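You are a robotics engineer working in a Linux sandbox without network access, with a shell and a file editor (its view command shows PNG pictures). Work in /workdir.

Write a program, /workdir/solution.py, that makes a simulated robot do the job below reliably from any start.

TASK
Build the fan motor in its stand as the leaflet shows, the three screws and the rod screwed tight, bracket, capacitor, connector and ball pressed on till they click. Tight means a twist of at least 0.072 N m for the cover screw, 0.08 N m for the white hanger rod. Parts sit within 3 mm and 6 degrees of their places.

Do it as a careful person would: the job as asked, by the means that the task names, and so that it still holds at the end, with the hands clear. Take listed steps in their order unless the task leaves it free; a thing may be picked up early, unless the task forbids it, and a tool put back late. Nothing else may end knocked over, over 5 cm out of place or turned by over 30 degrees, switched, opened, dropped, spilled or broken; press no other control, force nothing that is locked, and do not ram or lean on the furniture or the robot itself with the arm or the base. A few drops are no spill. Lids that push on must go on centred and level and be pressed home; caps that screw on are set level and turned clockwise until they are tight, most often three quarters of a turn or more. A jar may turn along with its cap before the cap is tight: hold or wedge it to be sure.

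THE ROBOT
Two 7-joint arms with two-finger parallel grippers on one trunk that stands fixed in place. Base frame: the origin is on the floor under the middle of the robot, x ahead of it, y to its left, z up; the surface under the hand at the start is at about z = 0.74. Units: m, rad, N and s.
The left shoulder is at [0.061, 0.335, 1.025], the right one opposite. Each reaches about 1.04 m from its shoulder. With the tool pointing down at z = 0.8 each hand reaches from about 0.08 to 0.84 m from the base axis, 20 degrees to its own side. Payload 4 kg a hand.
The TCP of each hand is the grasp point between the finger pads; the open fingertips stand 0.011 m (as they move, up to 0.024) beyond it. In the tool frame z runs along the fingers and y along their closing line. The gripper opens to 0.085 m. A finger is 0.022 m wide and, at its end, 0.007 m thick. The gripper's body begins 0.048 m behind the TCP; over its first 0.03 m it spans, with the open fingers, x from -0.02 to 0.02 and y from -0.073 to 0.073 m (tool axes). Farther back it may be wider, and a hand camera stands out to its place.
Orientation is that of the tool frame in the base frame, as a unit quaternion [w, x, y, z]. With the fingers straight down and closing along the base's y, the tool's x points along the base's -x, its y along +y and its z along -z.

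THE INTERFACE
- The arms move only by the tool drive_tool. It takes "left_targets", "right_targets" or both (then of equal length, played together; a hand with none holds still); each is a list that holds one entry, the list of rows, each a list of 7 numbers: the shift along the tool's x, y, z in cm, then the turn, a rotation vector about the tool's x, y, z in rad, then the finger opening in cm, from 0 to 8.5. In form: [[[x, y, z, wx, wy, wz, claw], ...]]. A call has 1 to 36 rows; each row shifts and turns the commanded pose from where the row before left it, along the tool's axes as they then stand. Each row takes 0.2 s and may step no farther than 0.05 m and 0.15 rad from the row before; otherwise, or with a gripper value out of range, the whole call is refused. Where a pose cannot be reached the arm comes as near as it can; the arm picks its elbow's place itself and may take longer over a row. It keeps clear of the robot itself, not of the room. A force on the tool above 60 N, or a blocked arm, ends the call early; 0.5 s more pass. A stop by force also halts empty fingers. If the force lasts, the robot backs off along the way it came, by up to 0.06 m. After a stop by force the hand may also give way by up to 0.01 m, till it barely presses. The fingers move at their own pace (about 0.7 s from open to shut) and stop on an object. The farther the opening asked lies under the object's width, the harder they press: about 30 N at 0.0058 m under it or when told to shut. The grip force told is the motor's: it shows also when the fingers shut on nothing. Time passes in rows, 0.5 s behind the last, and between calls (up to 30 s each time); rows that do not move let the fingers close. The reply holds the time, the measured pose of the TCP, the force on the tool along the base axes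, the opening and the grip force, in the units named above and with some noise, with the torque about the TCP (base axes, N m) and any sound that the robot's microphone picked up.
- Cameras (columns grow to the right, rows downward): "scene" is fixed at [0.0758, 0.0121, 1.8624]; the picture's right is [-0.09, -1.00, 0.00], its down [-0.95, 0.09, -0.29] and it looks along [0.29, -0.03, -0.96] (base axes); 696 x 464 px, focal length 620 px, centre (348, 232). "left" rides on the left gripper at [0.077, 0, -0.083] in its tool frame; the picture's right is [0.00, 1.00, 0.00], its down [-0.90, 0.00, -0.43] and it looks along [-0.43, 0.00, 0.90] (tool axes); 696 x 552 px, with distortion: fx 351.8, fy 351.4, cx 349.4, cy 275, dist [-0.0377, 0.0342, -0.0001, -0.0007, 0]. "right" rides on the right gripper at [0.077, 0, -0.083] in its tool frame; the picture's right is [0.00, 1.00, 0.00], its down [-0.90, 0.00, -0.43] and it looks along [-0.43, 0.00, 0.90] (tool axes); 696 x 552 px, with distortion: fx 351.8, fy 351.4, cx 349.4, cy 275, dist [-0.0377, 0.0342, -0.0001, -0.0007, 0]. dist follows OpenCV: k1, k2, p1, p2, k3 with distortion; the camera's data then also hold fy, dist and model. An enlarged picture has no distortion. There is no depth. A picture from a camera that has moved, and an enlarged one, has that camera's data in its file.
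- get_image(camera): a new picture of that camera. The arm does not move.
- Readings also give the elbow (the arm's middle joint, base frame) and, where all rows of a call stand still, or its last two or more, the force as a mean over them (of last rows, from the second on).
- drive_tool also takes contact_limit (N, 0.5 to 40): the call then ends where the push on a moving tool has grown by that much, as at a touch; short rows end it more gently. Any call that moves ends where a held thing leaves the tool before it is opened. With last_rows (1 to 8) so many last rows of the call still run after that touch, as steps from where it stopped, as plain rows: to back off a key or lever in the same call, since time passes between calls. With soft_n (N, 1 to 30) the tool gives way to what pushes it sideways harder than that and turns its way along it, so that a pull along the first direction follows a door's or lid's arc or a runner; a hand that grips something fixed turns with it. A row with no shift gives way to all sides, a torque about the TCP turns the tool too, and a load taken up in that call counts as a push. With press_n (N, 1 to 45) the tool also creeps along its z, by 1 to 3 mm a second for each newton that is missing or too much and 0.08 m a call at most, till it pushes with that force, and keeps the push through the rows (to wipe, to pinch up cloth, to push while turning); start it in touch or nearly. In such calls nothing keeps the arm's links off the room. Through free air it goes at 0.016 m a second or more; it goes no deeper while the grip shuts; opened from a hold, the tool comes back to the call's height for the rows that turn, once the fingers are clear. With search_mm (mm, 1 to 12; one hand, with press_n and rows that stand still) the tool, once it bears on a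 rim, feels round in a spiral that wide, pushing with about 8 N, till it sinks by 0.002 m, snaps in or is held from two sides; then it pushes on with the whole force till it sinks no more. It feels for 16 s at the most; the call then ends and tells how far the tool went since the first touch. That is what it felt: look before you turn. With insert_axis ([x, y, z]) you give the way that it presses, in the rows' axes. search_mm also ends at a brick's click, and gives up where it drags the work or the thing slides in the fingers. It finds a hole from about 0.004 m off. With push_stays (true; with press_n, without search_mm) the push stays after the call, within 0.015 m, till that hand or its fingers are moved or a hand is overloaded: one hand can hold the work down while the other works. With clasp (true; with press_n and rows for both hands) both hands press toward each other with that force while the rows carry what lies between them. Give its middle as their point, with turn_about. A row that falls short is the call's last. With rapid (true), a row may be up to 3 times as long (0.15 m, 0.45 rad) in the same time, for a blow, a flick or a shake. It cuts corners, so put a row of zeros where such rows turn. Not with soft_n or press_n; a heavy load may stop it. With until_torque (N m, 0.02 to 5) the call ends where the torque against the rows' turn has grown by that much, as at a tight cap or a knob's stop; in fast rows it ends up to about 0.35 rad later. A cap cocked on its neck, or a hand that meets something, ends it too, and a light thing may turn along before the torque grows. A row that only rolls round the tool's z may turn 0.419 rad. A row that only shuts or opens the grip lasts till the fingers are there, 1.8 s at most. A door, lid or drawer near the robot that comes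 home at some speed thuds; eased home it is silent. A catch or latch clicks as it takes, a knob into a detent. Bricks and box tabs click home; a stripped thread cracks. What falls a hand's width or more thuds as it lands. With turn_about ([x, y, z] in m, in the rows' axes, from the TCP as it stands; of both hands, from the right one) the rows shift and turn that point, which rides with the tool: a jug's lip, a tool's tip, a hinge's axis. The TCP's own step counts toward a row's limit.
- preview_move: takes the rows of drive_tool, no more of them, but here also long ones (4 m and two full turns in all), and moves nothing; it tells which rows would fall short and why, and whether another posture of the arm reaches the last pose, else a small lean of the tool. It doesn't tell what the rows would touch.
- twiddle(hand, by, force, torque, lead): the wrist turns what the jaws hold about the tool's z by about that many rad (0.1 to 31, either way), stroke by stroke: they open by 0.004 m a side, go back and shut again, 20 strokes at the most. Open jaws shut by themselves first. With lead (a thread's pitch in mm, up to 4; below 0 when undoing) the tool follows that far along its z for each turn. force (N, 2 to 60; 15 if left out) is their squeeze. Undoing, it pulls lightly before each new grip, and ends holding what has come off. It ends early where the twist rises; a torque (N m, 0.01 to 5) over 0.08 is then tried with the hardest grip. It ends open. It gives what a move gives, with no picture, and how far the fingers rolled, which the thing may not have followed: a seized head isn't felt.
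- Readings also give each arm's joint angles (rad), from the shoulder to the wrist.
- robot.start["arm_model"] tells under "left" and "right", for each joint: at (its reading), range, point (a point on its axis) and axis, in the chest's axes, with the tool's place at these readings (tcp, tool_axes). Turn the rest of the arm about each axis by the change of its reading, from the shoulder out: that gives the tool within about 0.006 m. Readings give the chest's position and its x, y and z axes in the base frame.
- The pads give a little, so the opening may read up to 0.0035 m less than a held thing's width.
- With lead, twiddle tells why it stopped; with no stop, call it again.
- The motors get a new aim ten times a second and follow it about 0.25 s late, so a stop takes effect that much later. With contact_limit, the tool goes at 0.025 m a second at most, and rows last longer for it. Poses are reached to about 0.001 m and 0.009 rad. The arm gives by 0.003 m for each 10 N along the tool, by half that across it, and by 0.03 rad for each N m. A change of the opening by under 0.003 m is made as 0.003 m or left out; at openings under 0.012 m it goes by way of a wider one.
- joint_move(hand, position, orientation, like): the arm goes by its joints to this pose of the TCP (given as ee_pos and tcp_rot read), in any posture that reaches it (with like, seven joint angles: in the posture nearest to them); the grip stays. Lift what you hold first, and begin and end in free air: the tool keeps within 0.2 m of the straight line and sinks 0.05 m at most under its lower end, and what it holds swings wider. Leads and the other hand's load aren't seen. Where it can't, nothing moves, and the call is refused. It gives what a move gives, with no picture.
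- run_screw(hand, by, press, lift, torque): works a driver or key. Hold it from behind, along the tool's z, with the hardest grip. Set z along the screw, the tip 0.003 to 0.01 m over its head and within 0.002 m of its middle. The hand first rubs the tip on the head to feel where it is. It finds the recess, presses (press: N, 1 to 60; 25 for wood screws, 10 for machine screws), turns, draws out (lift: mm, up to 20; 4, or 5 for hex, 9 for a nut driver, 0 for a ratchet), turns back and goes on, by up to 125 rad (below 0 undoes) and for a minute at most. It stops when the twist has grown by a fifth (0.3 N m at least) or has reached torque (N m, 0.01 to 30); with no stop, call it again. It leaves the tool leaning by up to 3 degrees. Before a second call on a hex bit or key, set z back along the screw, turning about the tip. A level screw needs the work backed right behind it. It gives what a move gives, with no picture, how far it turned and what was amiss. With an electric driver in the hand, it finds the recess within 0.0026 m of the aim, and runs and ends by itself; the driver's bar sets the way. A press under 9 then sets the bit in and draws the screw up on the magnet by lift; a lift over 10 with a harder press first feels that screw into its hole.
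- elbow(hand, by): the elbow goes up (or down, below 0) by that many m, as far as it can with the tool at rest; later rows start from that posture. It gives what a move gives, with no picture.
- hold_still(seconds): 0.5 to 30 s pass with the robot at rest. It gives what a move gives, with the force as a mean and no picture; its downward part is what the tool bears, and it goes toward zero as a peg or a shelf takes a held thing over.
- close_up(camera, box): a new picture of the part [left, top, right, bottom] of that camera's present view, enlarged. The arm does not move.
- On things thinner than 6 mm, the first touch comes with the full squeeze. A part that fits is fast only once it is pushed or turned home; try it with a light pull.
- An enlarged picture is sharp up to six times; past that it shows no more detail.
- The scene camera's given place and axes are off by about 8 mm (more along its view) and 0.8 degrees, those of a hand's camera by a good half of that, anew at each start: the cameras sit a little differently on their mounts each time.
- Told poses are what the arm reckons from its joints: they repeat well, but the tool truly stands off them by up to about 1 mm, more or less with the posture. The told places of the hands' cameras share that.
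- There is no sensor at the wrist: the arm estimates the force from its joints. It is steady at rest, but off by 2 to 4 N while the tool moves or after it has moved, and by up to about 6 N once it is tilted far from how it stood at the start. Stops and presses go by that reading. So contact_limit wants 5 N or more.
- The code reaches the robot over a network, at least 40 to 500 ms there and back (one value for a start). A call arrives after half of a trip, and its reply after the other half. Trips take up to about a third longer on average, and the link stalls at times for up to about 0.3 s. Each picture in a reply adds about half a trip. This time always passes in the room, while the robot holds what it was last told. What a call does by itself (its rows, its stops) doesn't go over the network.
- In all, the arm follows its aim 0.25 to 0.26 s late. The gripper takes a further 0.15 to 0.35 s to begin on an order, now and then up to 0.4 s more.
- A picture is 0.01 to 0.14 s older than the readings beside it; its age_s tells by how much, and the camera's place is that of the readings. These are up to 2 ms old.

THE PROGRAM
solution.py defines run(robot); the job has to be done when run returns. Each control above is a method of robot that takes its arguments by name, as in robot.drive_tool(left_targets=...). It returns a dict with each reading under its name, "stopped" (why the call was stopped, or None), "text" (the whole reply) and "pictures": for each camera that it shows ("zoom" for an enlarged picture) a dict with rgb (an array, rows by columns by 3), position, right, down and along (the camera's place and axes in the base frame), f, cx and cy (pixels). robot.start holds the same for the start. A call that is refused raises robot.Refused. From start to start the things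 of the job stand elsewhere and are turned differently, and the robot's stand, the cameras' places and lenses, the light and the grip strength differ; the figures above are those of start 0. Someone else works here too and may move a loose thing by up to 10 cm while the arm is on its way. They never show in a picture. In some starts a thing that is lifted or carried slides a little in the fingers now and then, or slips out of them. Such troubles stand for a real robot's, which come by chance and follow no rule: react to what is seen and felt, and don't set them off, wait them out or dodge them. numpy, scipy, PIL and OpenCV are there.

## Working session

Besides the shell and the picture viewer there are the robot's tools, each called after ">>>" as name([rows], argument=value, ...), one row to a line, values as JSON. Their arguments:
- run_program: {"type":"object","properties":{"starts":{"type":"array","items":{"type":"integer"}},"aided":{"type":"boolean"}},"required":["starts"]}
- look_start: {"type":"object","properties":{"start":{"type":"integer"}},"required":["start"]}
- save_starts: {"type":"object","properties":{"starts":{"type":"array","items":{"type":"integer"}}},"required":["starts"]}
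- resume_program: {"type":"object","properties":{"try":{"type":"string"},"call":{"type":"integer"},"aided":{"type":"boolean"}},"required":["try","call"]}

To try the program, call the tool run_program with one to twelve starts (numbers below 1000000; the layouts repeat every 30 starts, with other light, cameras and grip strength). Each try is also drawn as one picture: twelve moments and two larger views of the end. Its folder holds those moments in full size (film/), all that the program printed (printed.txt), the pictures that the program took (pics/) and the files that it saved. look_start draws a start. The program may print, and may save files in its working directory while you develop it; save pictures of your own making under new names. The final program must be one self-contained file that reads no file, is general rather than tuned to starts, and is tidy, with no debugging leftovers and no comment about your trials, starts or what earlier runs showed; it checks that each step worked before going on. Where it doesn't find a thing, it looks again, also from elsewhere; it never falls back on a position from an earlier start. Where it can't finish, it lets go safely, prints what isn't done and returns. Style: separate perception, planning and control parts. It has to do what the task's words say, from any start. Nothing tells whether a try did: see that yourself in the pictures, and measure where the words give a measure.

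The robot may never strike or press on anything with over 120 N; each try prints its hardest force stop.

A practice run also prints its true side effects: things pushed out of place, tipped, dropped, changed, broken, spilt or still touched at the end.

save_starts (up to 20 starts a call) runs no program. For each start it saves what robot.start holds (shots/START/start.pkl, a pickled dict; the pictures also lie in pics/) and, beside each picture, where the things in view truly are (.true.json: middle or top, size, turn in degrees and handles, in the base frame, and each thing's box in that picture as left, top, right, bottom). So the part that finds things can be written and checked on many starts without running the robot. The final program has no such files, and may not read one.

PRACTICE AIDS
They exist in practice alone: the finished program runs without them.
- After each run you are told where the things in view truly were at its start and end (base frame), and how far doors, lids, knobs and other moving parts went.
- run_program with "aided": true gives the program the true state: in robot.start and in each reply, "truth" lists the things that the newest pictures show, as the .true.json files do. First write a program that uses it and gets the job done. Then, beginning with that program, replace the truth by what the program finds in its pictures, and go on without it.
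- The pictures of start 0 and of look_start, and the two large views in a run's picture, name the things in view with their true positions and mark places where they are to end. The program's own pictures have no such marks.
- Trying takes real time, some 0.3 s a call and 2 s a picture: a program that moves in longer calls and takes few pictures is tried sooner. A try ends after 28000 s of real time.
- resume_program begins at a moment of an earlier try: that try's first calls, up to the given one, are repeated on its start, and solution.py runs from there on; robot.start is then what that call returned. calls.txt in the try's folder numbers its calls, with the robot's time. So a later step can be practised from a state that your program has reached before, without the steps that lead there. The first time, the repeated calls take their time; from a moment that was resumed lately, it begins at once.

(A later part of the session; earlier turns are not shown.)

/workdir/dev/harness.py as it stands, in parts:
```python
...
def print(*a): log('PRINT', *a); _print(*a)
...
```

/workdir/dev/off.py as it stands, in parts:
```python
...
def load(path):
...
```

```bash
cd /workdir; cat > dev/jl.py <<'E'
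import pickle,sys,numpy as np
np.set_printoptions(precision=2,suppress=True,linewidth=200)
def joints(run):
    f=open(f'/workdir/runs/{run}/joints.pkl','rb'); out=[]
    while True:
        try: out.append(pickle.load(f))
        except EOFError: return out
if __name__=='__main__':
    run,h,a,b=sys.argv[1],sys.argv[2],int(sys.argv[3]),int(sys.argv[4])
    for c,n,k,r in joints(run):
        if a<=c<=b and (h+'_targets' in k or k.get('hand')==h):
            print(c,n[:5],len(k[h+'_targets'][0]) if h+'_targets' in k else '',(np.array(r[h+'_ee_pos'])*1e3).round().astype(int),np.array(r[h+'_joint angles']),'el',(np.array(r[h+'_elbow'])*1e3).round().astype(int),'F',np.round(r[h+'_force']).astype(int),'o%.1f'%(r[h+'_opening']*1e3))
E
W=200 dev/lg 031_start17 690 740 "'elbow'\]" | grep -A22 "collar cpu"; python3 dev/jl.py 031_start17 left 640 740 | tail -32
```

```text
 704 1731 ===== collar cpu 55 22:20
 712 1748 examined right collar q 0.83 (485.9 -229.3 757.4) yaw 0.0 moved (-1.4 0.8 0.0) truth d(-0.1 0.7 0.4) t0 y-147.0
 712 1748 grasp work right in footing (-3.3 -0.9 28.6) lean 10 tilt 10 roll 2 open 35.50
 716 1758 hover (0.3 0.3 0.0) edge 0.84
 717 1762 sank right left 0.00 at (482.3 -230.3 777.5)
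 719 1766 picked opening 21.50 in hand (-1.4 0.0 29.4) grip 35.30
 723 1777 MISSED aim left (225.7 505.3 1380.0) (31.6 33.1 -97.9) [-0.4 0. 0.5 1.1 -0. 2. 0. ]
 724 1778 MISSED aim left (225.7 505.3 1380.0) (30.7 33.1 -96.7) [-0.4 0. 0.5 1.1 -0. 2.1 0. ]
 725 1780 MISSED aim left (330.0 616.4 1283.3) (-39.9 -42.4 -1.9) [-0.8 0.1 -0. 0.9 0. 2.1 0. ]
 726 1781 MISSED aim left (330.0 616.4 1283.3) (-26.8 -29.2 -3.2) [-0.8 0.2 -0. 0.9 0. 2.1 -0. ]
 726 1781 PRINT collar: the left hand cannot reach [0.3 0.6 1.3]
 728 1785 MISSED aim left (330.0 616.4 1280.1) (-20.8 -21.8 -1.8) [-0.8 0.2 -0. 0.9 0. 2.1 0. ]
 729 1786 MISSED aim left (330.0 616.4 1280.1) (-14.4 -15.1 -3.5) [-0.8 0.2 -0. 0.9 0. 2.1 0. ]
 729 1786 PRINT collar: the left hand cannot reach [0.3 0.6 1.3]
 731 1790 MISSED aim left (330.0 616.4 1276.6) (-6.7 -7.7 -1.9) [-0.8 0.2 -0. 0.8 0. 2.1 0. ]
 732 1791 MISSED aim left (330.0 616.4 1276.6) (-6.1 -6.3 -3.1) [-0.8 0.2 -0. 0.8 0. 2.1 0. ]
 732 1791 PRINT collar: the left hand cannot reach [0.3 0.6 1.3]
 734 1794 MISSED aim left (330.0 616.4 1273.5) (-3.9 -4.2 -1.3) [-0.8 0.3 -0. 0.8 0. 2.1 0. ]
 736 1798 PRINT collar: there is no room to lay down the collar
 737 1801 PRINT collar: there is no room to lay down the collar
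 738 1803 PRINT collar: there is no room to lay down the collar
 739 1806 PRINT collar: there is no room to lay down the collar
 740 1808 PRINT collar: there is no room to lay down the collar
684 drive 22 [574  44 818] [ 0.16  1.   -0.73  1.24  0.67  1.14 -0.4 ] el [ 409  279 1254] F [-2  0  3] o15.7
685 elbow  [575  44 818] [ 0.39  0.89 -0.22  1.25  0.19  1.02 -0.1 ] el [ 364  210 1290] F [-2 -1  3] o15.7
686 drive 1 [574  44 831] [ 0.39  0.87 -0.22  1.24  0.19  1.05 -0.1 ] el [ 359  212 1296] F [ 0  2 -1] o15.7
687 drive 2 [574  44 872] [ 0.39  0.83 -0.23  1.2   0.18  1.14 -0.09] el [ 347  218 1311] F [0 2 0] o15.7
688 drive 16 [551  -7 872] [ 0.68  0.82  0.17  1.18 -0.13  1.15 -1.55] el [ 304  139 1310] F [-1  1  0] o15.7
690 drive 5 [580  36 872] [ 0.64  0.83  0.26  1.18 -0.21  1.16 -1.81] el [ 313  148 1308] F [0 1 0] o15.7
691 drive 2 [579  36 830] [ 0.64  0.88  0.26  1.22 -0.22  1.07 -1.8 ] el [ 324  140 1291] F [0 1 0] o15.7
692 drive 6 [580  36 816] [ 0.64  0.9   0.25  1.23 -0.23  1.04 -1.8 ] el [ 329  137 1285] F [-1  2  3] o15.7
693 drive 9 [576  38 816] [ 0.55  0.89  0.06  1.23 -0.05  1.03 -1.12] el [ 343  165 1289] F [-3  2  4] o8.7
694 drive 2 [577  38 816] [ 0.54  0.89  0.06  1.23 -0.05  1.03 -1.11] el [ 343  165 1290] F [-2  2  3] o15.7
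695 drive 1 [577  37 831] [ 0.54  0.87  0.06  1.22 -0.05  1.06 -1.11] el [ 338  168 1296] F [-1  2 -1] o15.7
696 drive 2 [577  37 872] [ 0.55  0.82  0.07  1.18 -0.05  1.15 -1.11] el [ 326  175 1311] F [0 1 0] o15.7
697 drive 7 [551  -8 872] [ 0.67  0.82  0.14  1.17 -0.11  1.15 -1.56] el [ 307  143 1310] F [-1  1  0] o15.7
699 drive 2 [551  -8 873] [ 0.67  0.82  0.14  1.17 -0.12  1.15 -1.57] el [ 306  143 1310] F [-1  1  0] o0.0
700 drive 2 [579  39 872] [ 0.56  0.82  0.1   1.17 -0.08  1.15 -1.33] el [ 325  171 1311] F [0 1 1] o0.0
701 drive 1 [578  39 842] [ 0.56  0.85  0.1   1.21 -0.09  1.08 -1.33] el [ 332  166 1300] F [0 1 0] o0.0
702 drive 9 [579  39 820] [ 0.56  0.88  0.1   1.23 -0.09  1.03 -1.33] el [ 339  162 1291] F [0 1 2] o0.0
703 drive 2 [579  39 820] [ 0.56  0.88  0.1   1.23 -0.09  1.03 -1.32] el [ 339  162 1291] F [0 1 1] o0.0
704 drive 1 [578  39 841] [ 0.56  0.86  0.1   1.21 -0.09  1.08 -1.33] el [ 332  165 1300] F [0 2 0] o0.0
705 drive 8 [ 578   39 1060] [ 0.55  0.73  0.12  0.74 -0.08  1.67 -1.35] el [ 302  187 1338] F [-1  0  0] o0.0
706 drive 18 [ 331  617 1060] [-0.43  0.21  0.5   1.59 -0.11  1.36  0.12] el [ 141  374 1435] F [0 0 0] o0.0
723 drive 11 [ 257  538 1282] [-0.36  0.01  0.47  1.08 -0.    2.05  0.01] el [  63  337 1446] F [0 1 0] o60.3
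724 drive 5 [ 256  538 1283] [-0.36  0.01  0.47  1.08 -0.    2.06  0.01] el [  63  338 1446] F [0 0 0] o60.3
725 drive 5 [ 290  574 1281] [-0.84  0.13 -0.03  0.95  0.    2.05  0.  ] el [  92  374 1442] F [-1  1  0] o60.3
726 drive 2 [ 303  587 1280] [-0.83  0.17 -0.02  0.9   0.01  2.05 -0.  ] el [ 105  387 1439] F [-1  2 -1] o60.3
728 drive 1 [ 309  595 1278] [-0.83  0.2  -0.02  0.88  0.01  2.05  0.  ] el [ 111  394 1437] F [-1  1 -1] o60.3
729 drive 1 [ 316  601 1277] [-0.83  0.22 -0.02  0.85  0.01  2.05  0.  ] el [ 118  401 1435] F [-1  0  1] o60.3
731 drive 1 [ 323  609 1275] [-0.83  0.25 -0.02  0.82  0.01  2.06  0.  ] el [ 125  409 1433] F [-1  0  0] o60.3
732 drive 1 [ 324  610 1274] [-0.83  0.25 -0.02  0.82  0.01  2.05  0.  ] el [ 126  410 1433] F [-1  0  0] o60.3
734 drive 1 [ 326  612 1272] [-0.83  0.26 -0.02  0.82  0.01  2.05  0.  ] el [ 128  412 1432] F [0 0 1] o60.3
735 drive 1 [ 328  613 1271] [-0.83  0.26 -0.02  0.82  0.01  2.05 -0.  ] el [ 129  413 1431] F [0 1 1] o60.3
736 drive 8 [ 330  617 1058] [-0.82  0.2  -0.01  1.59  0.    1.33  0.  ] el [ 112  394 1437] F [0 1 0] o60.3
```

```bash
cd /workdir && W=200 dev/lg 031_start10 385 440 "'elbow'\]" | tail -32 | head -24; python3 dev/jl.py 031_start10 right 400 436
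```

```text
 385 882 recognised 1 of 1 screw 0.68 438,-180;
 391 889 examined right screw q 0.59 (438.4 -181.0 751.8) tilt 81.0 yaw -111.8 moved (0.0 -0.4 0) truth d(0.4 -2.0 0.8) t81 y127.0
 391 889 grasp pass right in footing (-13.0 0.0 24.6) lean 0 tilt 0 roll 45 open 19.00
 395 896 hover (0.9 -0.3 0) edge 0.40
 396 900 sank right left 0.00 at (443.4 -168.7 772.0)
 398 904 picked opening 4.20 in hand (-4.1 0.0 22.9) grip 29.90
 408 928 spotted (0.2 -1.4 -0.7) [ 0.4 1. -1. ] [0.84, 0.76] truth d(1.0 -0.8 -0.3) t44 y-81.0
 416 945 passed; in hand (-0.3 0.0 36.7) opening 8.70
 421 960 MISSED aim right (442.2 129.6 1060.3) (-0.8 -7.7 0.1) [ 0.5 0.5 -0.7 1.4 0.7 1.1 2.2]
 423 964 MISSED aim right (442.2 129.6 902.0) (-3.6 -2.7 -0.3) [ 0.6 0.7 -0.6 1.7 0.9 0.7 1.9]
 426 968 MISSED aim right (442.4 129.7 1060.0) (0.1 -0.1 -16.5) [ 0.6 0.5 -0.7 1.4 0.7 1. 2.2]
 427 969 MISSED aim right (442.4 129.7 1060.0) (-0.2 -0.3 -16.9) [ 0.6 0.5 -0.7 1.4 0.7 1. 2.2]
 427 969 PRINT screw 2: the right hand cannot reach [0.4 0.1 1.1]
 429 972 MISSED aim right (442.2 129.4 1060.0) (0.0 0.0 -17.0) [ 0.6 0.5 -0.7 1.4 0.7 1. 2.2]
 430 973 MISSED aim right (442.2 129.4 1060.0) (0.0 0.0 -17.0) [ 0.6 0.5 -0.7 1.4 0.7 1. 2.2]
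 430 973 PRINT screw 2: the right hand cannot reach [0.4 0.1 1.1]
 432 977 MISSED aim right (442.2 129.4 1060.0) (0.0 0.0 -16.9) [ 0.6 0.5 -0.7 1.4 0.7 1. 2.2]
 433 978 MISSED aim right (442.2 129.4 1060.0) (0.0 0.0 -16.9) [ 0.6 0.5 -0.7 1.4 0.7 1. 2.2]
 433 978 PRINT screw 2: the right hand cannot reach [0.4 0.1 1.1]
 435 982 MISSED aim right (442.2 129.4 1060.0) (0.0 0.0 -16.9) [ 0.6 0.5 -0.7 1.4 0.7 1. 2.2]
 436 983 MISSED aim right (442.2 129.4 1060.0) (0.0 0.0 -16.9) [ 0.6 0.5 -0.7 1.4 0.7 1. 2.2]
 436 983 PRINT screw 2: the right hand cannot reach [0.4 0.1 1.1]
 438 986 MISSED aim right (442.2 129.4 1060.0) (0.0 0.0 -16.9) [ 0.6 0.5 -0.7 1.4 0.7 1. 2.2]
 439 987 MISSED aim right (442.2 129.4 1060.0) (0.0 0.0 -16.9) [ 0.6 0.5 -0.7 1.4 0.7 1. 2.2]
400 drive 24 [ 530 -122  850] [-0.04  0.7  -0.19  1.75 -0.67  0.76 -0.91] el [ 330 -347 1347] F [ 1  0 -1] o4.2
401 drive 3 [ 539 -117  851] [-0.04  0.73 -0.16  1.72 -0.76  0.8  -1.08] el [ 338 -346 1340] F [ 0 -1 -1] o4.2
402 drive 3 [ 538 -117  830] [-0.05  0.77 -0.18  1.73 -0.78  0.76 -1.04] el [ 351 -351 1328] F [ 0 -1  0] o4.2
413 drive 2 [ 538 -117  830] [-0.05  0.77 -0.18  1.73 -0.78  0.76 -1.04] el [ 351 -351 1328] F [ 0  0 -2] o12.9
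414 drive 2 [ 538 -146  871] [-0.09  0.69 -0.14  1.72 -0.73  0.88 -1.07] el [ 325 -360 1351] F [ 1 -1 -2] o12.9
415 drive 7 [ 538 -145 1061] [-0.05  0.44 -0.08  1.44 -0.62  1.3  -1.41] el [ 238 -344 1406] F [ 1 -1  0] o12.9
416 drive 16 [ 329 -403 1061] [-0.29 -0.07 -0.02  1.87 -0.    1.33  0.  ] el [  33 -327 1445] F [ 1  0 -2] o12.9
420 drive 24 [ 412  -10 1060] [ 0.36  0.23 -0.56  1.65  0.3   1.01  1.58] el [ 149 -303 1435] F [ 0  0 -1] o60.4
421 drive 9 [ 441  122 1060] [ 0.55  0.5  -0.71  1.38  0.68  1.09  2.18] el [ 233 -233 1396] F [ 0 -1 -1] o60.4
422 drive 1 [ 441  122 1060] [ 0.55  0.5  -0.71  1.38  0.68  1.09  2.17] el [ 233 -233 1396] F [ 0 -1 -1] o60.4
423 drive 8 [438 127 902] [ 0.64  0.65 -0.56  1.66  0.92  0.72  1.88] el [ 267 -185 1361] F [ 1  0 -1] o60.4
424 drive 3 [442 130 902] [ 0.64  0.65 -0.55  1.66  0.94  0.71  1.9 ] el [ 267 -184 1361] F [ 0 -1 -1] o60.4
426 drive 6 [ 442  130 1043] [ 0.56  0.52 -0.71  1.41  0.72  1.04  2.19] el [ 239 -227 1392] F [ 1  1 -1] o60.4
427 drive 1 [ 442  130 1043] [ 0.56  0.52 -0.71  1.41  0.72  1.04  2.19] el [ 238 -227 1392] F [0 1 0] o60.4
429 drive 1 [ 442  130 1043] [ 0.56  0.52 -0.71  1.41  0.72  1.04  2.19] el [ 238 -227 1392] F [0 1 0] o60.4
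430 drive 1 [ 442  130 1043] [ 0.56  0.52 -0.71  1.41  0.72  1.04  2.19] el [ 238 -227 1392] F [0 0 0] o60.4
432 drive 1 [ 442  130 1043] [ 0.56  0.52 -0.71  1.41  0.72  1.04  2.19] el [ 238 -227 1392] F [0 1 0] o60.4
433 drive 1 [ 442  130 1043] [ 0.56  0.52 -0.71  1.41  0.72  1.04  2.19] el [ 238 -227 1392] F [0 0 0] o60.4
435 drive 1 [ 442  130 1043] [ 0.56  0.52 -0.71  1.41  0.72  1.04  2.19] el [ 238 -227 1392] F [0 1 0] o60.4
436 drive 1 [ 442  130 1043] [ 0.56  0.52 -0.71  1.41  0.72  1.04  2.19] el [ 238 -227 1392] F [0 1 0] o60.4
```

```bash
cd /workdir && W=210 dev/lg 031_start19 240 520 "'elbow'\]\|sank" | grep -A75 "upper cover cpu"
```

```text
(no output)
```

```bash
cd /workdir && grep "=====" runs/031_start19/log.txt; W=210 dev/lg 031_start19 0 2000 "'elbow'\]\|sank" | grep -A62 "upper cover cpu"
```

```text
  64   128 ===== lower bearing cpu 32 21:54
  97   198 ===== rotor ring cpu 33 21:55
 130   251 ===== stator cpu 35 21:55
 165   311 ===== spacer cpu 37 21:56
 199   370 ===== upper bearing cpu 39 21:56
 233   424 ===== upper cover cpu 40 21:57
 266   478 ===== screw 1 cpu 42 21:57
 233 424 ===== upper cover cpu 40 21:57
 239 431 examined left upper cover q 0.83 (608.6 317.0 767.3) yaw 0.7 moved (0.1 0.8 0) truth d(-8.4 -1.0 1.3) t0 y-90.0
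 239 431 grasp work left in footing (0.0 0.0 47.1) lean 0 tilt 0 roll 2 open 59.00
 243 436 hover (0.2 -0.3 0.1) edge 0.91
 246 443 picked opening 45.90 in hand (-0.1 0.0 47.8) grip 37.90
 255 460 regard upper cover shift (0.6 1.0 0) turn 0 edges [0.85, 0.65] spot (0.9 1.2 -0.8) (0.4 0.0 0.3) q 0.82 eye -110 truth d(-9.1 -2.0 0.7) t0 y-90.0
 255 460 remeasured lower cover (-0.6 -0.2 0.0) yaw 0.6 edges [0.89]
 258 467 over seat 2.30
 266 478 inspect upper cover miss (-0.5 -1.1 0.0) [0.66, 0.72] free (0.2 -0.3 0.9) [0.65, 0.73] truth d(-8.6 -1.4 1.3) t0 y-93.0
 266 478 ===== screw 1 cpu 42 21:57
 274 492 examined right screw q 0.77 (480.0 -23.0 752.3) tilt 81.0 yaw 30.5 moved (0.5 -0.4 8.0) truth d(1.0 -1.0 1.3) t81 y151.0
 274 492 grasp pass right in footing (-13.0 0.0 24.6) lean 0 tilt 0 roll -6 open 19.00
 278 496 hover (0.9 -0.2 0) edge 0.49
 281 502 !! drive_tool ['stopped in row 5 (right hand): the held thing left the tool; the commanded pose is now the measured one']
 281 502 PRINT screw 1: the right hand was stopped: stopped in row 5 (right hand): the held thing left the tool; the commanded pose is now the measured one
 289 512 recognised 1 of 1 screw 0.80 474,-26;
 295 517 examined right screw q 0.75 (474.4 -26.7 752.3) tilt 81.0 yaw 36.4 moved (-0.1 0 0) truth d(0.4 -1.7 1.3) t81 y-84.0
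 295 517 grasp shift right in footing (15.0 0 24.7) lean 0 tilt 0 roll 0 open 22.80
 299 521 hover (0.6 0.2 0.0) edge 0.53
 302 528 picked opening 8.70 in hand (-25.8 0 23.0) grip 39.00
 309 542 laid down (668.3 -259.4 751.5) tilt 81.0 yaw -45.3
 317 551 examined right screw q 0.74 (668.6 -259.3 752.3) tilt 81.0 yaw -46.1 moved (0.3 0.0 0.8) truth d(1.6 -2.3 1.3) t81 y-167.0
 317 551 grasp pass right in footing (-13.0 0.0 24.6) lean 0 tilt 0 roll -54 open 19.00
 321 558 hover (0.3 0 0) edge 0.54
 324 563 !! drive_tool ['stopped in row 4 (right hand): the held thing left the tool; the commanded pose is now the measured one']
 324 563 PRINT screw 1: the right hand was stopped: stopped in row 4 (right hand): the held thing left the tool; the commanded pose is now the measured one
 332 574 recognised 1 of 1 screw 0.77 672,-254;
 339 581 examined right screw q 0.75 (672.4 -254.5 752.3) tilt 81.0 yaw -30.5 moved (-0.2 0.0 0) truth d(1.4 -2.5 1.3) t81 y62.0
 339 581 grasp shift right in footing (15.0 0.0 24.7) lean 0 tilt 0 roll -37 open 22.80
 343 587 hover (-0.2 -0.2 0) edge 0.63
 346 594 picked opening 8.70 in hand (-25.7 0.0 23.0) grip 38.30
 353 605 laid down (668.6 -274.4 751.5) tilt 81.0 yaw -0.2
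 361 613 examined right screw q 0.68 (668.4 -274.8 752.3) tilt 81.0 yaw 2.9 moved (-0.2 -0.5 0.8) truth d(1.4 -2.8 1.3) t81 y96.0
 361 613 grasp pass right in footing (-13.0 0 24.6) lean 0 tilt 0 roll -2 open 19.00
 366 619 hover (0.6 -0.2 0.0) edge 0.52
 369 625 picked opening 3.90 in hand (2.3 0 22.9) grip 34.80
 380 646 spotted (-0.7 1.8 1.4) [-1. 0.5 -0.4] [0.84, 0.54] truth d(0.7 0.0 0.9) t47 y-159.0
 388 661 passed; in hand (0.6 0.0 36.2) opening 8.70
 393 673 MISSED aim right (552.0 78.1 1059.7) (-15.5 -32.5 0.2) [ 0.4 0.5 -0.7 1.3 0.6 1.1 2.1]
 394 674 MISSED aim right (552.0 78.1 1059.7) (-15.3 -33.0 0.4) [ 0.4 0.5 -0.7 1.3 0.6 1.1 2.1]
 397 681 regard screw shift (-0.3 1.0 0) turn 0.0 edges [0.58] spot (-0.9 1.6 1.1) (0.9 1.4 0.0) q 0.67 eye None truth d(0.4 -1.8 0.9) t1 y-140.0
 397 681 remeasured upper cover (0.7 0.2 0) yaw 1.3 edges [0.29]
 400 685 over seat 15.70
 403 694 MISSED aim right (553.1 78.4 1060.6) (-14.9 -31.7 -0.3) [ 0.4 0.5 -0.6 1.3 0.6 1.1 2.1]
 404 695 MISSED aim right (553.1 78.4 1060.6) (-14.9 -32.1 -0.3) [ 0.4 0.5 -0.6 1.3 0.6 1.1 2.1]
 407 702 regard screw shift (0.3 0.4 0) turn 0.0 edges [0.64] spot (-0.5 0.6 1.3) (0.8 1.2 0.0) q 0.67 eye None truth d(0.7 -1.9 0.8) t1 y-141.0
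 407 702 remeasured upper cover (0.2 -0.1 0) yaw 1.4 edges [0.31]
 410 706 over seat 15.80
 413 715 MISSED aim right (552.6 78.3 1059.6) (-14.4 -30.4 -1.4) [ 0.4 0.5 -0.6 1.3 0.6 1.1 2.1]
 414 716 MISSED aim right (552.6 78.3 1059.6) (-14.4 -30.2 -0.3) [ 0.4 0.5 -0.6 1.3 0.6 1.1 2.1]
 417 723 regard screw shift (-0.4 -0.1 0) turn 0.0 edges [0.65] spot (0 0 -0.7) (-0.6 0 0.0) q 0.66 eye None truth d(0.5 -1.6 1.1) t1 y-141.0
 417 723 remeasured upper cover (-0.2 0.1 0) yaw 1.4 edges [0.3]
 420 727 over seat 15.60
 423 736 MISSED aim right (553.3 79.0 1059.7) (-13.6 -28.8 0.7) [ 0.4 0.5 -0.6 1.3 0.6 1.1 2.1]
 424 736 MISSED aim right (553.3 79.0 1059.7) (-13.4 -28.7 0.5) [ 0.4 0.5 -0.6 1.3 0.6 1.1 2.1]
 427 744 regard screw shift (0.3 0.1 0.0) turn 0 edges [0.68] spot (-0.4 0.3 1.0) (-0.8 0.3 0) q 0.68 eye None truth d(0.9 -1.9 1.5) t0 y-141.0
 427 744 remeasured upper cover (0.1 -0.1 0.0) yaw 1.4 edges [0.28]
 430 748 over seat 15.60
 433 757 MISSED aim right (551.7 78.5 1059.8) (-14.1 -28.4 0.1) [ 0.4 0.5 -0.6 1.3 0.6 1.1 2.1]
 434 757 MISSED aim right (551.7 78.5 1059.8) (-13.9 -28.7 0.5) [ 0.4 0.5 -0.6 1.3 0.6 1.1 2.1]
 437 765 regard screw shift (-0.1 -0.3 0) turn 0 edges [0.67] spot (-0.5 -0.1 0.7) (-0.4 0.1 0) q 0.67 eye None truth d(1.0 -2.0 0.9) t0 y-141.0
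 437 765 remeasured upper cover (0.1 0.1 0.0) yaw 1.5 edges [0.28]
 440 769 over seat 15.70
```

```bash
cd /workdir && W=200 dev/lg 031_start4 0 2000 "'elbow'\]\|sank" > /tmp/a.txt; grep "inspect upper cover\|remeasured upper\|over seat" /tmp/a.txt | sed -n 6,12p; grep -A34 "screw 3 cpu" /tmp/a.txt; grep -h "inspect upper cover\|inspect bracket" runs/03[01]_*/log.txt | sed 's/  */ /g' | cut -c1-170
```

```text
 254 495 over seat 0.20
 262 506 inspect upper cover miss (0.5 0.5 0.0) [0.91, 0.37] free (0.4 -0.2 1.4) tilt 0.1 [0.92, 0.34] truth d(-9.1 1.1 0.7) t0 y-91.0
 288 560 remeasured upper cover (-0.1 0.4 0) yaw -1.0 edges [0.37]
 291 566 over seat 3.80
 384 818 remeasured upper cover (1.2 0.9 0) yaw 0.3 edges [0.24]
 387 823 over seat 4.10
 558 1210 remeasured upper cover (-1.7 -0.9 0.0) yaw 2.2 edges [0.18]
 445 996 ===== screw 3 cpu 49 22:09
 453 1010 examined right screw q 0.44 (303.5 -246.9 751.7) tilt 81.0 yaw -120.3 moved (-3.7 0.5 0) truth d(-0.5 0.1 0.7) t81 y123.0
 453 1010 grasp shift left in footing (8.0 0.0 24.7) lean 0 tilt 0 roll -53 open 22.80
 461 1027 examined left screw q 0.59 (303.9 -247.3 751.7) tilt 81.0 yaw -114.4 moved (0.4 -0.4 0.0) truth d(-0.1 -0.3 0.7) t81 y123.0
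 461 1027 grasp shift left in footing (8.0 0 24.7) lean 0 tilt 0 roll -47 open 22.80
 466 1034 hover (-0.2 0.5 0.0) edge 0.57
 469 1041 picked opening 8.80 in hand (-19.1 0.0 23.0) grip 34.70
 476 1054 laid down (323.9 178.1 750.7) tilt 81.2 yaw -45.0
 482 1060 examined left screw q 0.62 (324.3 178.1 751.7) tilt 81.0 yaw -38.1 moved (0.4 0.0 1.0) truth d(0.3 0.1 0.7) t81 y-164.0
 482 1060 grasp pass left in footing (-13.0 0 24.6) lean 0 tilt 0 roll -9 open 19.00
 486 1065 hover (0.1 0.0 0) edge 0.36
 489 1072 picked opening 4.00 in hand (2.9 0 22.9) grip 30.50
 497 1088 spotted (0.7 0.7 0.4) [-1. -0.6 -0.6] [0.5, 0.47] truth d(0.4 0.8 0.3) t45 y77.0
 505 1106 passed; in hand (-0.2 0.0 35.9) opening 8.80
 507 1110 !! drive_tool ['heard: thud', 'stopped in row 9 (right hand): the held thing left the tool; the commanded pose is now the measured one']
 507 1110 PRINT screw 3: the right hand was stopped: stopped in row 9 (right hand): the held thing left the tool; the commanded pose is now the measured one
 517 1128 recognised 1 of 1 screw 0.47 468,155;
 523 1134 examined left screw q 0.44 (469.2 154.9 751.7) tilt 81.0 yaw 156.3 moved (0.4 -0.5 0) truth d(0.2 1.9 0.7) t81 y-146.0
 523 1134 grasp pass left in footing (-13.0 0.0 24.6) lean 0 tilt 0 roll -0 open 19.00
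 527 1139 hover (-0.7 -1.0 0.0) edge 0.43
 531 1147 picked opening 4.00 in hand (-4.3 0.0 22.9) grip 30.60
 539 1166 spotted (0.2 3.2 -1.0) [-0.9 -1.2 -1.2] [0.5, 0.48] truth d(-0.6 1.3 -0.9) t45 y-69.0
 547 1181 passed; in hand (-0.3 0.0 36.7) opening 8.80
 558 1210 regard screw shift (-0.2 -0.9 -1.8) turn 0.0 edges [0.59, 0.28] spot (0.3 -2.0 -2.5) (1.8 -0.7 0.0) q 0.40 eye 179 truth d(0.0 1.6 -0.4) t2 y-105.0
 558 1210 remeasured upper cover (-1.7 -0.9 0.0) yaw 2.2 edges [0.18]
 561 1215 over seat 15.10
 570 1238 regard screw shift (0.0 0.2 0.0) turn 0 edges [0.57, 0.26] spot (0.4 -0.6 -0.5) (0.9 -0.8 0) q 0.45 eye 178 truth d(0.1 1.5 0.3) t2 y-103.0
 570 1238 remeasured upper cover (0.1 0 0.0) yaw 2.3 edges [0.17]
 573 1243 over seat 15.00
 582 1266 regard screw shift (-0.1 -0.4 0) turn 0 edges [0.53, 0.2] spot (3.0 -0.2 -4.4) (-0.5 -2.7 0.0) q 0.40 eye 177 truth d(0.1 1.4 -0.7) t2 y-102.0
 582 1266 remeasured upper cover (0.1 -0.1 0.0) yaw 2.3 edges [0.17]
 585 1271 over seat 15.10
 594 1295 regard screw shift (0.9 -0.3 0) turn 0.0 edges [0.26, 0.54] spot (0.6 -0.7 -0.4) (1.2 0 0.0) q 0.40 eye 177 truth d(1.7 1.6 -0.4) t2 y-102.0
 594 1295 remeasured upper cover (-0.1 -0.2 0.0) yaw 2.3 edges [0.17]
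 597 1300 over seat 15.10
 299 613 inspect upper cover miss (0.2 -0.2 0.0) [0.91, 0.9] free (0.0 0.0 0.0) tilt 0.3 [0.92, 0.89] truth d(-10.4 -0.8 0.3) t0 y-90.0
 712 1668 inspect bracket miss (0.1 0.0 -0.0) [0.85, 0.72] free (-0.2 0.1 -0.5) tilt 1.1 [0.85, 0.72] truth d(-1.1 -0.7 0.0) t0 y-90.0
 279 595 inspect upper cover miss (-0.2 0.0 0.0) [0.87, 0.72] free (0.4 0.1 1.3) tilt 0.1 [0.87, 0.57] truth d(-9.3 -1.0 0.8) t0 y-90.0
 333 666 inspect upper cover miss (-0.0 -0.8 0.0) [0.9, 0.8] free (0.3 0.1 1.1) tilt 0.1 [0.91, 0.7] truth d(-9.4 -0.6 0.5) t0 y-89.0
 841 1892 inspect bracket miss (0.2 -0.1 0.0) [0.88, 0.58] free (0.1 -0.8 0.1) tilt 2.4 [0.82, 0.68] truth d(-0.6 -0.6 0.2) t0 y-89.0
 291 490 inspect upper cover miss (0.1 -0.3 0.0) [0.81, 0.87] free (0.1 -0.1 0.8) tilt 0.6 [0.78, 0.88] truth d(-9.4 -1.0 0.9) t0 y-89.0
 798 1545 inspect bracket miss (0.6 -0.5 -0.0) [0.83, 0.81] free (-0.2 -0.0 -0.2) tilt 0.9 [0.82, 0.78] truth d(1.1 -0.6 0.6) t0 y-89.0
 264 515 inspect upper cover miss (0.2 -0.1 0.0) [0.92, 0.9] free (0.2 -0.1 0.5) tilt 0.3 [0.93, 0.9] truth d(-10.2 -0.2 1.3) t0 y-90.0
 779 1693 inspect bracket miss (0.2 -0.7 -0.0) [0.82, 0.84] free (-0.4 0.2 -1.1) tilt 0.1 [0.85, 0.85] truth d(-1.1 0.1 1.0) t0 y-90.0
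 265 564 inspect upper cover miss (-0.3 -0.2 0.0) [0.86, 0.89] free (0.1 0.2 0.3) tilt 0.7 [0.88, 0.87] truth d(-8.5 -1.2 0.8) t0 y-90.0
 262 459 inspect upper cover miss (0.2 0.4 0.0) [0.87, 0.83] free (0.0 -0.1 0.6) tilt 0.4 [0.88, 0.82] truth d(-10.0 0.7 0.5) t0 y-90.0
 723 1444 inspect bracket miss (0.1 -0.0 0.0) [0.87, 0.76] free (-0.0 0.2 -0.3) tilt 1.1 [0.87, 0.76] truth d(-1.4 0.1 0.2) t0 y-91.0
 267 584 inspect upper cover miss (-0.1 0.6 0.0) [0.84, 0.87] free (0.4 -0.5 1.5) tilt 0.1 [0.87, 0.86] truth d(-9.1 0.2 0.7) t0 y-89.0
 266 478 inspect upper cover miss (-0.5 -1.1 0.0) [0.66, 0.72] free (0.2 -0.3 0.9) tilt 0.0 [0.65, 0.73] truth d(-8.6 -1.4 1.3) t0 y-93.0
 311 641 inspect upper cover miss (-0.4 -0.4 0.0) [0.9, 0.67] free (0.4 0.0 1.3) tilt 0.0 [0.9, 0.54] truth d(-10.5 -1.7 0.4) t0 y-89.0
 876 2076 inspect bracket miss (0.2 0.4 -0.0) [0.87, 0.55] free (-0.4 -0.7 -1.3) tilt 2.8 [0.84, 0.54] truth d(-0.9 -0.5 0.1) t0 y-89.0
 263 519 inspect upper cover miss (-0.1 -0.2 0.0) [0.85, 0.84] free (0.2 -0.1 0.5) tilt 0.2 [0.85, 0.83] truth d(-9.1 0.0 0.7) t0 y-89.0
 262 506 inspect upper cover miss (0.5 0.5 0.0) [0.91, 0.37] free (0.4 -0.2 1.4) tilt 0.1 [0.92, 0.34] truth d(-9.1 1.1 0.7) t0 y-91.0
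 280 500 inspect upper cover miss (-0.1 -0.1 0.0) [0.84, 0.83] free (0.3 0.1 1.0) tilt 0.2 [0.86, 0.77] truth d(-9.3 -0.7 1.0) t0 y-89.0
 715 1448 inspect bracket miss (-1.0 0.2 0.0) [0.9, 0.57] free (0.0 -0.2 -0.0) tilt 1.0 [0.84, 0.67] truth d(0.6 -0.5 0.7) t0 y-90.0
 260 472 inspect upper cover miss (0.2 0.4 0.0) [0.89, 0.69] free (0.1 0.1 0.6) tilt 0.4 [0.9, 0.63] truth d(-9.0 -0.8 0.6) t0 y-90.0
 648 1364 inspect bracket miss (0.4 0.2 -0.0) [0.82, 0.72] free (-0.2 -0.3 -0.6) tilt 0.4 [0.85, 0.72] truth d(-0.2 -0.4 0.3) t0 y-89.0
```

```bash
cd /workdir && W=200 dev/lg 031_start14 0 2000 "'elbow'\]\|sank" | grep -A48 "bracket cpu"
```

```text
 683 1376 ===== bracket cpu 56 22:15
 691 1389 examined right bracket q 0.77 (393.4 -282.4 755.2) yaw 176.2 moved (0.2 0.1 0) truth d(-0.6 -0.4 0.2) t0 y86.0
 691 1389 grasp work right in footing (0.0 0 28.4) lean 0 tilt 0 roll 78 open 26.10
 695 1396 hover (-0.4 0.4 0) edge 0.79
 698 1401 picked opening 20.80 in hand (-0.1 0.0 27.8) grip 37.80
 708 1420 regard bracket shift (0.4 0.1 0.0) turn 0.0 edges [0.84, 0.33] spot (-0.2 -0.2 0.7) (0.4 0.7 0.5) q 0.65 eye -159 truth d(-0.8 -0.4 0.5) t0 y-91.0
 708 1420 remeasured stator (0.0 0.0 0.0) yaw -0.6 edges [0.0]
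 711 1426 over seat 1.90
 713 1429 pushed 20 0.00 0.00 (517.4 57.0 861.8)
 714 1431 !! drive_tool ['heard: snap']
 715 1432 pushed 30 0.00 0.00 (517.0 57.3 859.1)
 723 1444 inspect bracket miss (0.1 0 0.0) [0.87, 0.76] free (0 0.2 -0.3) tilt 1.1 [0.87, 0.76] truth d(-1.4 0.1 0.2) t0 y-91.0
 723 1444 ===== capacitor cpu 57 22:15
 729 1450 examined right capacitor q 0.39 (548.7 -98.0 761.2) yaw 50.1 moved (1.5 -3.7 -6.5) truth d(2.7 -3.0 5.2) t90 y127.0
 729 1450 grasp work right in footing (0.0 0 33.0) lean 0 tilt 0 roll -65 open 48.00
 733 1456 hover (0 0.2 0) edge 0.41
 736 1462 picked opening 34.00 in hand (0.2 0.0 33.2) grip 38.10
 745 1478 regard capacitor shift (-5.0 1.3 6.9) turn 23.9 edges [0.58, 0.62] spot (-5.3 1.7 6.9) (0 23.7 0.6) q 0.53 eye -177 truth d(-1.9 0.4 -1.4) t90 y109.0
 745 1478 remeasured bracket (0.1 -0.4 0.0) yaw -0.5 edges [0.51]
 748 1483 over seat 4.40
 755 1495 regard capacitor shift (-0.5 0 0.0) turn 0 edges [0.64, 0.29] spot (-0.4 -0.2 -0.3) (2.1 -0.4 1.2) q 0.46 eye -159 truth d(-2.2 1.5 -1.0) t114 y-91.0
 755 1495 remeasured bracket (-0.1 -0.3 0) yaw -0.8 edges [0.54]
 758 1500 over seat 4.70
 765 1511 regard capacitor shift (0.2 0.0 0.0) turn 0 edges [0.64, 0.22] spot (-0.1 -0.1 0.5) (0.5 -1.1 0.6) q 0.47 eye -159 truth d(-2.2 0.9 -0.8) t114 y-91.0
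 765 1511 remeasured bracket (0.1 -0.1 0.0) yaw -0.6 edges [0.48]
 768 1516 over seat 4.60
 775 1528 regard capacitor shift (-0.2 0 0) turn 0.0 edges [0.64, 0.27] spot (-0.2 -0.1 -0.1) (0.4 -0.8 0.9) q 0.46 eye -159 truth d(-2.3 1.8 -1.3) t114 y-91.0
 775 1528 remeasured bracket (0.1 0.5 0) yaw -0.8 edges [0.56]
 778 1532 over seat 4.60
 785 1544 regard capacitor shift (-0.1 -0.2 0.0) turn 0 edges [0.63, 0.23] spot (-0.4 -0.1 0.5) (0.5 -1.5 0.3) q 0.46 eye -159 truth d(-1.2 1.7 -1.0) t114 y-91.0
 785 1544 remeasured bracket (0.4 0.1 0.0) yaw -1.0 edges [0.57]
 788 1548 over seat 4.80
 795 1560 regard capacitor shift (0.3 0.2 0.0) turn 0 edges [0.61, 0.27] spot (0.6 0.2 -0.7) (0.9 -1.3 0.5) q 0.45 eye -159 truth d(-1.5 1.4 -1.2) t114 y-91.0
 795 1560 remeasured bracket (-0.4 -0.5 0) yaw -1.1 edges [0.47]
 798 1565 over seat 4.40
 805 1576 regard capacitor shift (0 -0.3 0.0) turn 0 edges [0.63, 0.25] spot (0.2 -0.3 -0.8) (2.6 -0.4 1.5) q 0.45 eye -158 truth d(-1.9 1.6 -0.8) t114 y-92.0
 805 1576 remeasured bracket (0.2 0.3 0.0) yaw -1.3 edges [0.56]
 808 1581 over seat 4.40
 815 1593 regard capacitor shift (-0.2 -0.1 0.0) turn 0 edges [0.61, 0.27] spot (0.2 -0.2 -0.7) (3.0 -1.1 1.7) q 0.48 eye -158 truth d(-2.0 1.6 -0.6) t114 y-92.0
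 815 1593 remeasured bracket (0.0 0.0 0.0) yaw -1.6 edges [0.48]
 818 1597 over seat 4.90
 825 1609 regard capacitor shift (0.2 0.5 0.0) turn 0.0 edges [0.63, 0.29] spot (0.3 0.3 -0.4) (2.4 -0.7 1.3) q 0.46 eye -158 truth d(-2.0 0.9 -1.3) t114 y-92.0
 825 1609 remeasured bracket (-0.1 -0.4 0) yaw -1.8 edges [0.48]
 828 1614 over seat 4.20
 835 1625 regard capacitor shift (-0.3 -0.3 0.0) turn 0 edges [0.63, 0.27] spot (0.2 -1.2 -0.5) (0.4 -1.5 0.0) q 0.40 eye -158 truth d(-2.0 1.5 -0.6) t114 y-92.0
 835 1625 remeasured bracket (-0.1 0.3 0) yaw -2.0 edges [0.47]
 838 1630 over seat 4.40
 845 1642 regard capacitor shift (0.1 0.3 0.0) turn 0 edges [0.63, 0.24] spot (0.1 0.2 -0.5) (2.0 -0.9 1.6) q 0.46 eye -157 truth d(-1.4 1.5 -1.7) t114 y-92.0
 845 1642 remeasured bracket (0.1 0.4 0.0) yaw -2.2 edges [0.57]
```

```bash
cd /workdir && W=200 dev/lg 031_start7 0 2000 "'elbow'\]\|sank" | grep -A66 "bracket cpu"
```

```text
 668 1370 ===== bracket cpu 52 22:15
 675 1377 examined right bracket q 0.65 (463.6 -18.3 755.7) yaw -0.3 moved (-0.7 -1.4 0.0) truth d(0.6 -0.3 0.7) t0 y-90.0
 675 1377 grasp work left in footing (0.0 0.0 30.9) lean 0 tilt 0 roll 131 open 35.60
 683 1392 examined left bracket q 0.75 (463.5 -19.2 755.7) yaw 1.2 moved (0 -0.9 0.0) truth d(0.5 -1.2 0.7) t0 y-90.0
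 683 1392 grasp work left in footing (0 0.0 30.9) lean 0 tilt 0 roll 132 open 35.60
 688 1402 hover (0.2 0.6 0) edge 0.77
 691 1408 picked opening 20.80 in hand (0.5 0.0 30.8) grip 40.00
 700 1424 regard bracket shift (1.2 0.8 0.0) turn 0.9 edges [0.79, 0.47] spot (0.7 1.0 0.5) (0.5 0.9 -0.1) q 0.72 eye 159 truth d(1.3 -0.8 0.7) t0 y-90.0
 700 1424 remeasured stator (0.0 0.0 0.0) yaw 0.7 edges [0.0]
 703 1430 over seat 1.60
 705 1433 pushed 20 0.00 0.00 (468.8 155.3 864.1)
 706 1435 !! drive_tool ['heard: snap']
 707 1436 pushed 30 0.00 0.00 (468.6 155.1 859.6)
 715 1448 inspect bracket miss (-1.0 0.2 0.0) [0.9, 0.57] free (0.0 -0.2 0) tilt 1.0 [0.84, 0.67] truth d(0.6 -0.5 0.7) t0 y-90.0
 715 1448 ===== capacitor cpu 54 22:16
 723 1460 examined right capacitor q 0.62 (349.4 -224.7 756.7) tilt 90.0 yaw -113.2 moved (2.2 -0.4 0.0) truth d(0.4 -0.7 0.7) t90 y-16.0
 723 1460 grasp right left in footing (0.0 -19.4 25.4) lean 45 tilt 45 roll 58 open 48.00
 731 1476 examined left capacitor q 0.61 (349.2 -225.4 756.7) tilt 90.0 yaw -111.0 moved (-0.2 -0.8 0) truth d(0.2 -1.4 0.7) t90 y-16.0
 731 1476 grasp right left in footing (0 -19.4 25.4) lean 45 tilt 45 roll 61 open 48.00
 735 1483 hover (-0.1 -0.1 0.0) edge 0.93
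 738 1488 picked opening 34.00 in hand (10.4 0.0 35.3) grip 39.70
 745 1503 laid down (478.9 -163.9 761.6) tilt 0.3 yaw 89.8
 754 1521 examined right capacitor q 0.68 (479.8 -163.5 761.7) yaw 89.6 moved (0.9 0.4 0.1) truth d(0.8 0.5 0.7) t0 y180.0
 754 1521 grasp work right in footing (0 0.0 33.0) lean 0 tilt 0 roll 158 open 48.00
 761 1533 hover (0.4 -1.2 0) edge 0.88
 764 1539 picked opening 34.00 in hand (-0.6 0.0 33.0) grip 39.70
 775 1562 regard capacitor shift (-0.4 -1.2 0.0) turn 0.0 edges [0.8, 0.27] spot (-1.0 -0.7 0.4) (-0.8 1.5 0.8) q 0.71 eye -161 truth d(1.9 -0.5 0.6) t0 y-89.0
 775 1562 remeasured bracket (0.7 0.2 0.0) yaw -0.2 edges [0.45]
 778 1567 over seat 1.70
 779 1569 !! drive_tool ['heard: snap']
 780 1570 pushed 20 0.00 0.00 (468.3 182.1 868.7)
 782 1574 MISSED aim right (468.3 182.1 898.7) (-0.1 -0.4 -4.7) [ 1. 1. 0.4 0.8 -0.3 1.4 -2.3]
 789 1583 inspect capacitor miss (-0.6 -0.3 0) [0.92, 0.38] free (-1.8 -0.1 -0.5) tilt 1.6 [0.77, 0.77] truth d(0.8 -0.6 0.7) t0 y-90.0
 789 1583 ===== connector cpu 57 22:17
 795 1591 examined right connector q 0.70 (532.5 -255.9 757.7) yaw 117.8 moved (0.0 0.1 0) truth d(0.5 0.1 0.7) t0 y29.0
 795 1591 grasp work right in footing (0.0 0.0 32.0) lean 0 tilt 0 roll 19 open 42.00
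 799 1595 hover (0.2 -0.7 0.0) edge 0.90
 802 1601 picked opening 28.00 in hand (-0.2 0.0 32.0) grip 39.90
 811 1618 regard connector shift (0 -0.5 0) turn 0.0 edges [0.76, 0.58] spot (0.2 -0.7 -0.6) (-0.8 0.8 0.3) q 0.71 eye -176 truth d(1.4 -0.3 1.0) t0 y-90.0
 811 1618 remeasured bracket (0.4 0.1 0.0) yaw -0.9 edges [0.75]
 814 1623 over seat 1.60
 815 1625 !! drive_tool ['heard: snap']
 816 1626 pushed 20 0.00 0.00 (469.4 130.2 867.8)
 824 1638 inspect connector miss (-0.3 -0.6 0) [0.92, 0.23] free (0.8 0.4 0.0) tilt 2.8 [0.91, 0.26] truth d(1.0 -0.8 0.7) t0 y-91.0
 824 1638 ===== rod cpu 58 22:18
 830 1646 examined right rod q 0.49 (578.4 -132.4 807.7) yaw 0.0 moved (1.4 0.9 0) truth d(0.4 0.6 0.7) t0 y-90.0
 830 1646 grasp work right in footing (0.0 0 95.9) lean 0 tilt 0 roll -6 open 35.80
 834 1651 hover (0.2 -0.6 0) edge 0.75
 837 1658 picked opening 22.00 in hand (-0.4 0.0 96.0) grip 39.80
 846 1672 regard rod shift (0 -0.2 0) turn 0.0 edges [0.48, 0.43] spot (-0.1 -0.4 -0.5) (-0.3 0.2 0.0) q 0.49 eye 155 truth d(0.9 -0.1 0.5) t0 y-149.0
 846 1672 remeasured stator (-0.2 -0.3 0) yaw 0.7 edges [0.11]
 849 1678 over seat 8.40
 857 1689 gauged 8.20
 873 1789 !! twiddle ['fingers rolled: 6.004', 'strokes: 3']
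 873 1789 twiddled False (6.0, 0.15, 0.0015) (468.7 157.0 948.4) bearing 173 32.80 
 874 1814 !! twiddle ['the twist at the wrist rose to the torque asked for', 'fingers rolled: 1.571', 'strokes: 3', 'stopped: the twist at the wrist rose to the torque asked for']
 874 1814 twiddled True (6.0, 0.15, 0.0015) (468.7 157.3 947.9) bearing -49 32.80 
 885 1834 gauged -6.00
 885 1834 PRINT rod: the rod is not on its seat
 890 1843 spotted (1.9 -0.6 11.0) [ 0. -0.2 0. ] [0.54, 0.53] truth d(0.7 -0.3 1.7) t0 y-147.0
 890 1843 spotted (1.4 7.4 -16.1) [0.1 1.6 0.8] [0.32, 0.15] truth d(36.4 81.2 -154.1) t0 y-147.0
 890 1843 spotted (-0.1 -0.1 1.8) [-0.1 -1.2 -0.1] [0.4, 0.01] truth d(32.6 62.7 -110.0) t0 y-147.0
 890 1843 spotted (10.6 -6.7 11.1) [-0.2 -0.6 -0. ] [0.32, 0.3] truth d(0.7 -0.2 -28.2) t0 y-147.0
 890 1843 spotted (0.6 -2.2 -8.1) [2.3 0.1 1.6] [0.23, 0.21] truth d(-19.1 -32.8 -150.1) t0 y-147.0
 890 1843 spotted (0.1 6.6 -14.9) [0.1 2. 0.9] [0.32, 0.06] truth d(35.1 76.8 -143.4) t0 y-147.0
 890 1843 spotted (-0.6 -8.5 1.4) [ 0.1 2.4 -0.1] [0.13, 0.33] truth d(-10.0 0.2 -131.7) t0 y-147.0
 890 1843 spotted (-6.6 -8.0 2.2) [-0.1 0.6 0. ] [0.27, 0.22] truth d(14.7 -29.2 -62.2) t0 y-147.0
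```

```bash
cd /workdir && W=200 dev/lg 031_start7 850 886; python3 dev/jl.py 031_start7 right 872 886; python3 dev/jl.py 031_start7 left 872 886; W=200 dev/lg 031_start7 886 1900 "spotted\|elbow" | grep "PRINT\|gauged\|twiddled\|grasp\|picked\|over seat" | head -40
```

```text
 856 1688 sank right left 14.20 at (469.5 156.3 997.7)
 857 1689 gauged 8.20
 866 1712 sank left left 0.00 at (470.4 156.6 956.5)
 873 1789 !! twiddle ['fingers rolled: 6.004', 'strokes: 3']
 873 1789 twiddled False (6.0, 0.15, 0.0015) (468.7 157.0 948.4) bearing 173 32.80 
 874 1814 !! twiddle ['the twist at the wrist rose to the torque asked for', 'fingers rolled: 1.571', 'strokes: 3', 'stopped: the twist at the wrist rose to the torque asked for']
 874 1814 twiddled True (6.0, 0.15, 0.0015) (468.7 157.3 947.9) bearing -49 32.80 
 884 1833 sank right left 0.00 at (470.3 155.7 988.7)
 885 1834 gauged -6.00
 885 1834 PRINT rod: the rod is not on its seat
879 drive 2 [469 116 846] [ 0.34  0.89 -0.1   1.85 -1.67  0.87 -0.45] el [ 370 -227 1290] F [0 1 1] o56.0
880 drive 2 [470  72 872] [ 0.26  0.81 -0.08  1.91 -1.58  0.92 -0.49] el [ 357 -256 1314] F [-1  1  1] o56.0
881 drive 2 [470  72 872] [ 0.26  0.82 -0.08  1.9  -1.58  0.92 -0.49] el [ 357 -256 1313] F [-1  0  1] o0.0
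882 drive 6 [ 469   72 1012] [ 0.28  0.53 -0.05  1.83 -1.34  0.98 -0.94] el [ 264 -278 1389] F [0 1 2] o0.0
883 drive 15 [ 468  156 1012] [ 0.95  0.87  0.26  0.63 -0.2   1.66 -1.65] el [ 252  -72 1296] F [0 0 0] o0.0
884 drive 10 [469 156 988] [ 0.95  0.86  0.26  0.72 -0.2   1.57 -1.64] el [ 250  -71 1297] F [ 0 -1  6] o0.0
885 drive 1 [ 469  157 1013] [ 0.95  0.87  0.26  0.63 -0.2   1.66 -1.66] el [ 253  -72 1295] F [0 0 0] o0.0
886 drive 6 [ 471  155 1012] [ 0.92  0.87  0.19  0.61 -0.14  1.66 -1.24] el [ 260  -76 1294] F [ 0  0 -1] o60.7
872 drive 20 [470 156 950] [ 0.56  0.41  0.24  1.67 -0.11  1.07  0.1 ] el [ 206  244 1410] F [ 1 -1  0] o31.5
873 twidd  [469 157 948] [-0.25  0.64 -1.05  1.64  0.58  1.22  2.33] el [ 299  399 1365] F [0 1 1] o32.8
874 twidd  [469 157 948] [ 0.12  0.44 -0.39  1.66  0.18  1.07  0.29] el [ 238  315 1406] F [-1  0  0] o32.8
875 drive 2 [469 157 948] [ 0.12  0.44 -0.39  1.66  0.18  1.07  0.29] el [ 238  315 1406] F [-1  0  0] o32.8
876 drive 2 [ 469  157 1008] [ 0.11  0.38 -0.41  1.54  0.15  1.24  0.33] el [ 214  319 1416] F [0 1 0] o32.8
877 drive 2 [ 469  157 1060] [ 0.11  0.35 -0.41  1.42  0.13  1.4   0.34] el [ 202  321 1421] F [0 0 0] o32.8
878 drive 16 [ 330  667 1059] [-0.7   0.3   0.28  1.47 -0.08  1.39  0.08] el [ 152  415 1427] F [ 0 -1  0] o32.8
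 898 1861 grasp work left in footing (0.0 0.0 95.9) lean 0 tilt 0 roll -7 open 35.80
 905 1873 picked opening 21.50 in hand (0.6 0 96.3) grip 39.70
 916 1896 over seat -0.20
 924 1907 gauged -0.70
 936 1949 twiddled True (6.0, 0.15, 0.0015) (469.5 156.6 957.4) bearing 90 32.80 
 947 1970 gauged -6.00
 947 1970 PRINT rod: the rod is not on its seat
1061 2155 PRINT rod: the rod was not where it had been seen
1067 2167 grasp work left in footing (0.0 0.0 95.9) lean 0 tilt 0 roll 8 open 35.80
1074 2179 picked opening 21.50 in hand (-0.2 0.0 96.7) grip 39.80
1085 2200 over seat -0.80
1093 2213 gauged -0.90
1106 2268 twiddled True (6.0, 0.15, 0.0015) (473.7 162.5 956.8) bearing 45 32.80 
1119 2291 gauged -6.00
1119 2291 PRINT rod: the rod is not on its seat
1323 2610 PRINT rod: the rod was not where it had been seen
1380 2714 grasp work left in footing (0.0 0.0 95.9) lean 0 tilt 0 roll -83 open 35.80
1387 2729 picked opening 22.00 in hand (-0.4 0.0 95.9) grip 40.70
1398 2752 over seat -0.50
1406 2765 gauged -0.90
1418 2806 twiddled True (6.0, 0.15, 0.0015) (471.2 156.3 957.2) bearing 117 32.80 
1430 2829 gauged -6.00
1430 2829 PRINT rod: the rod is not on its seat
1578 3067 PRINT rod: no rod is to be found
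1706 3269 PRINT rod: the rod was not where it had been seen
1791 3408 PRINT rod: the rod was not where it had been seen
1862 3534 PRINT rod: no rod is to be found
1862 3534 PRINT giving up at the rod; not done: rod, bell, ball
```

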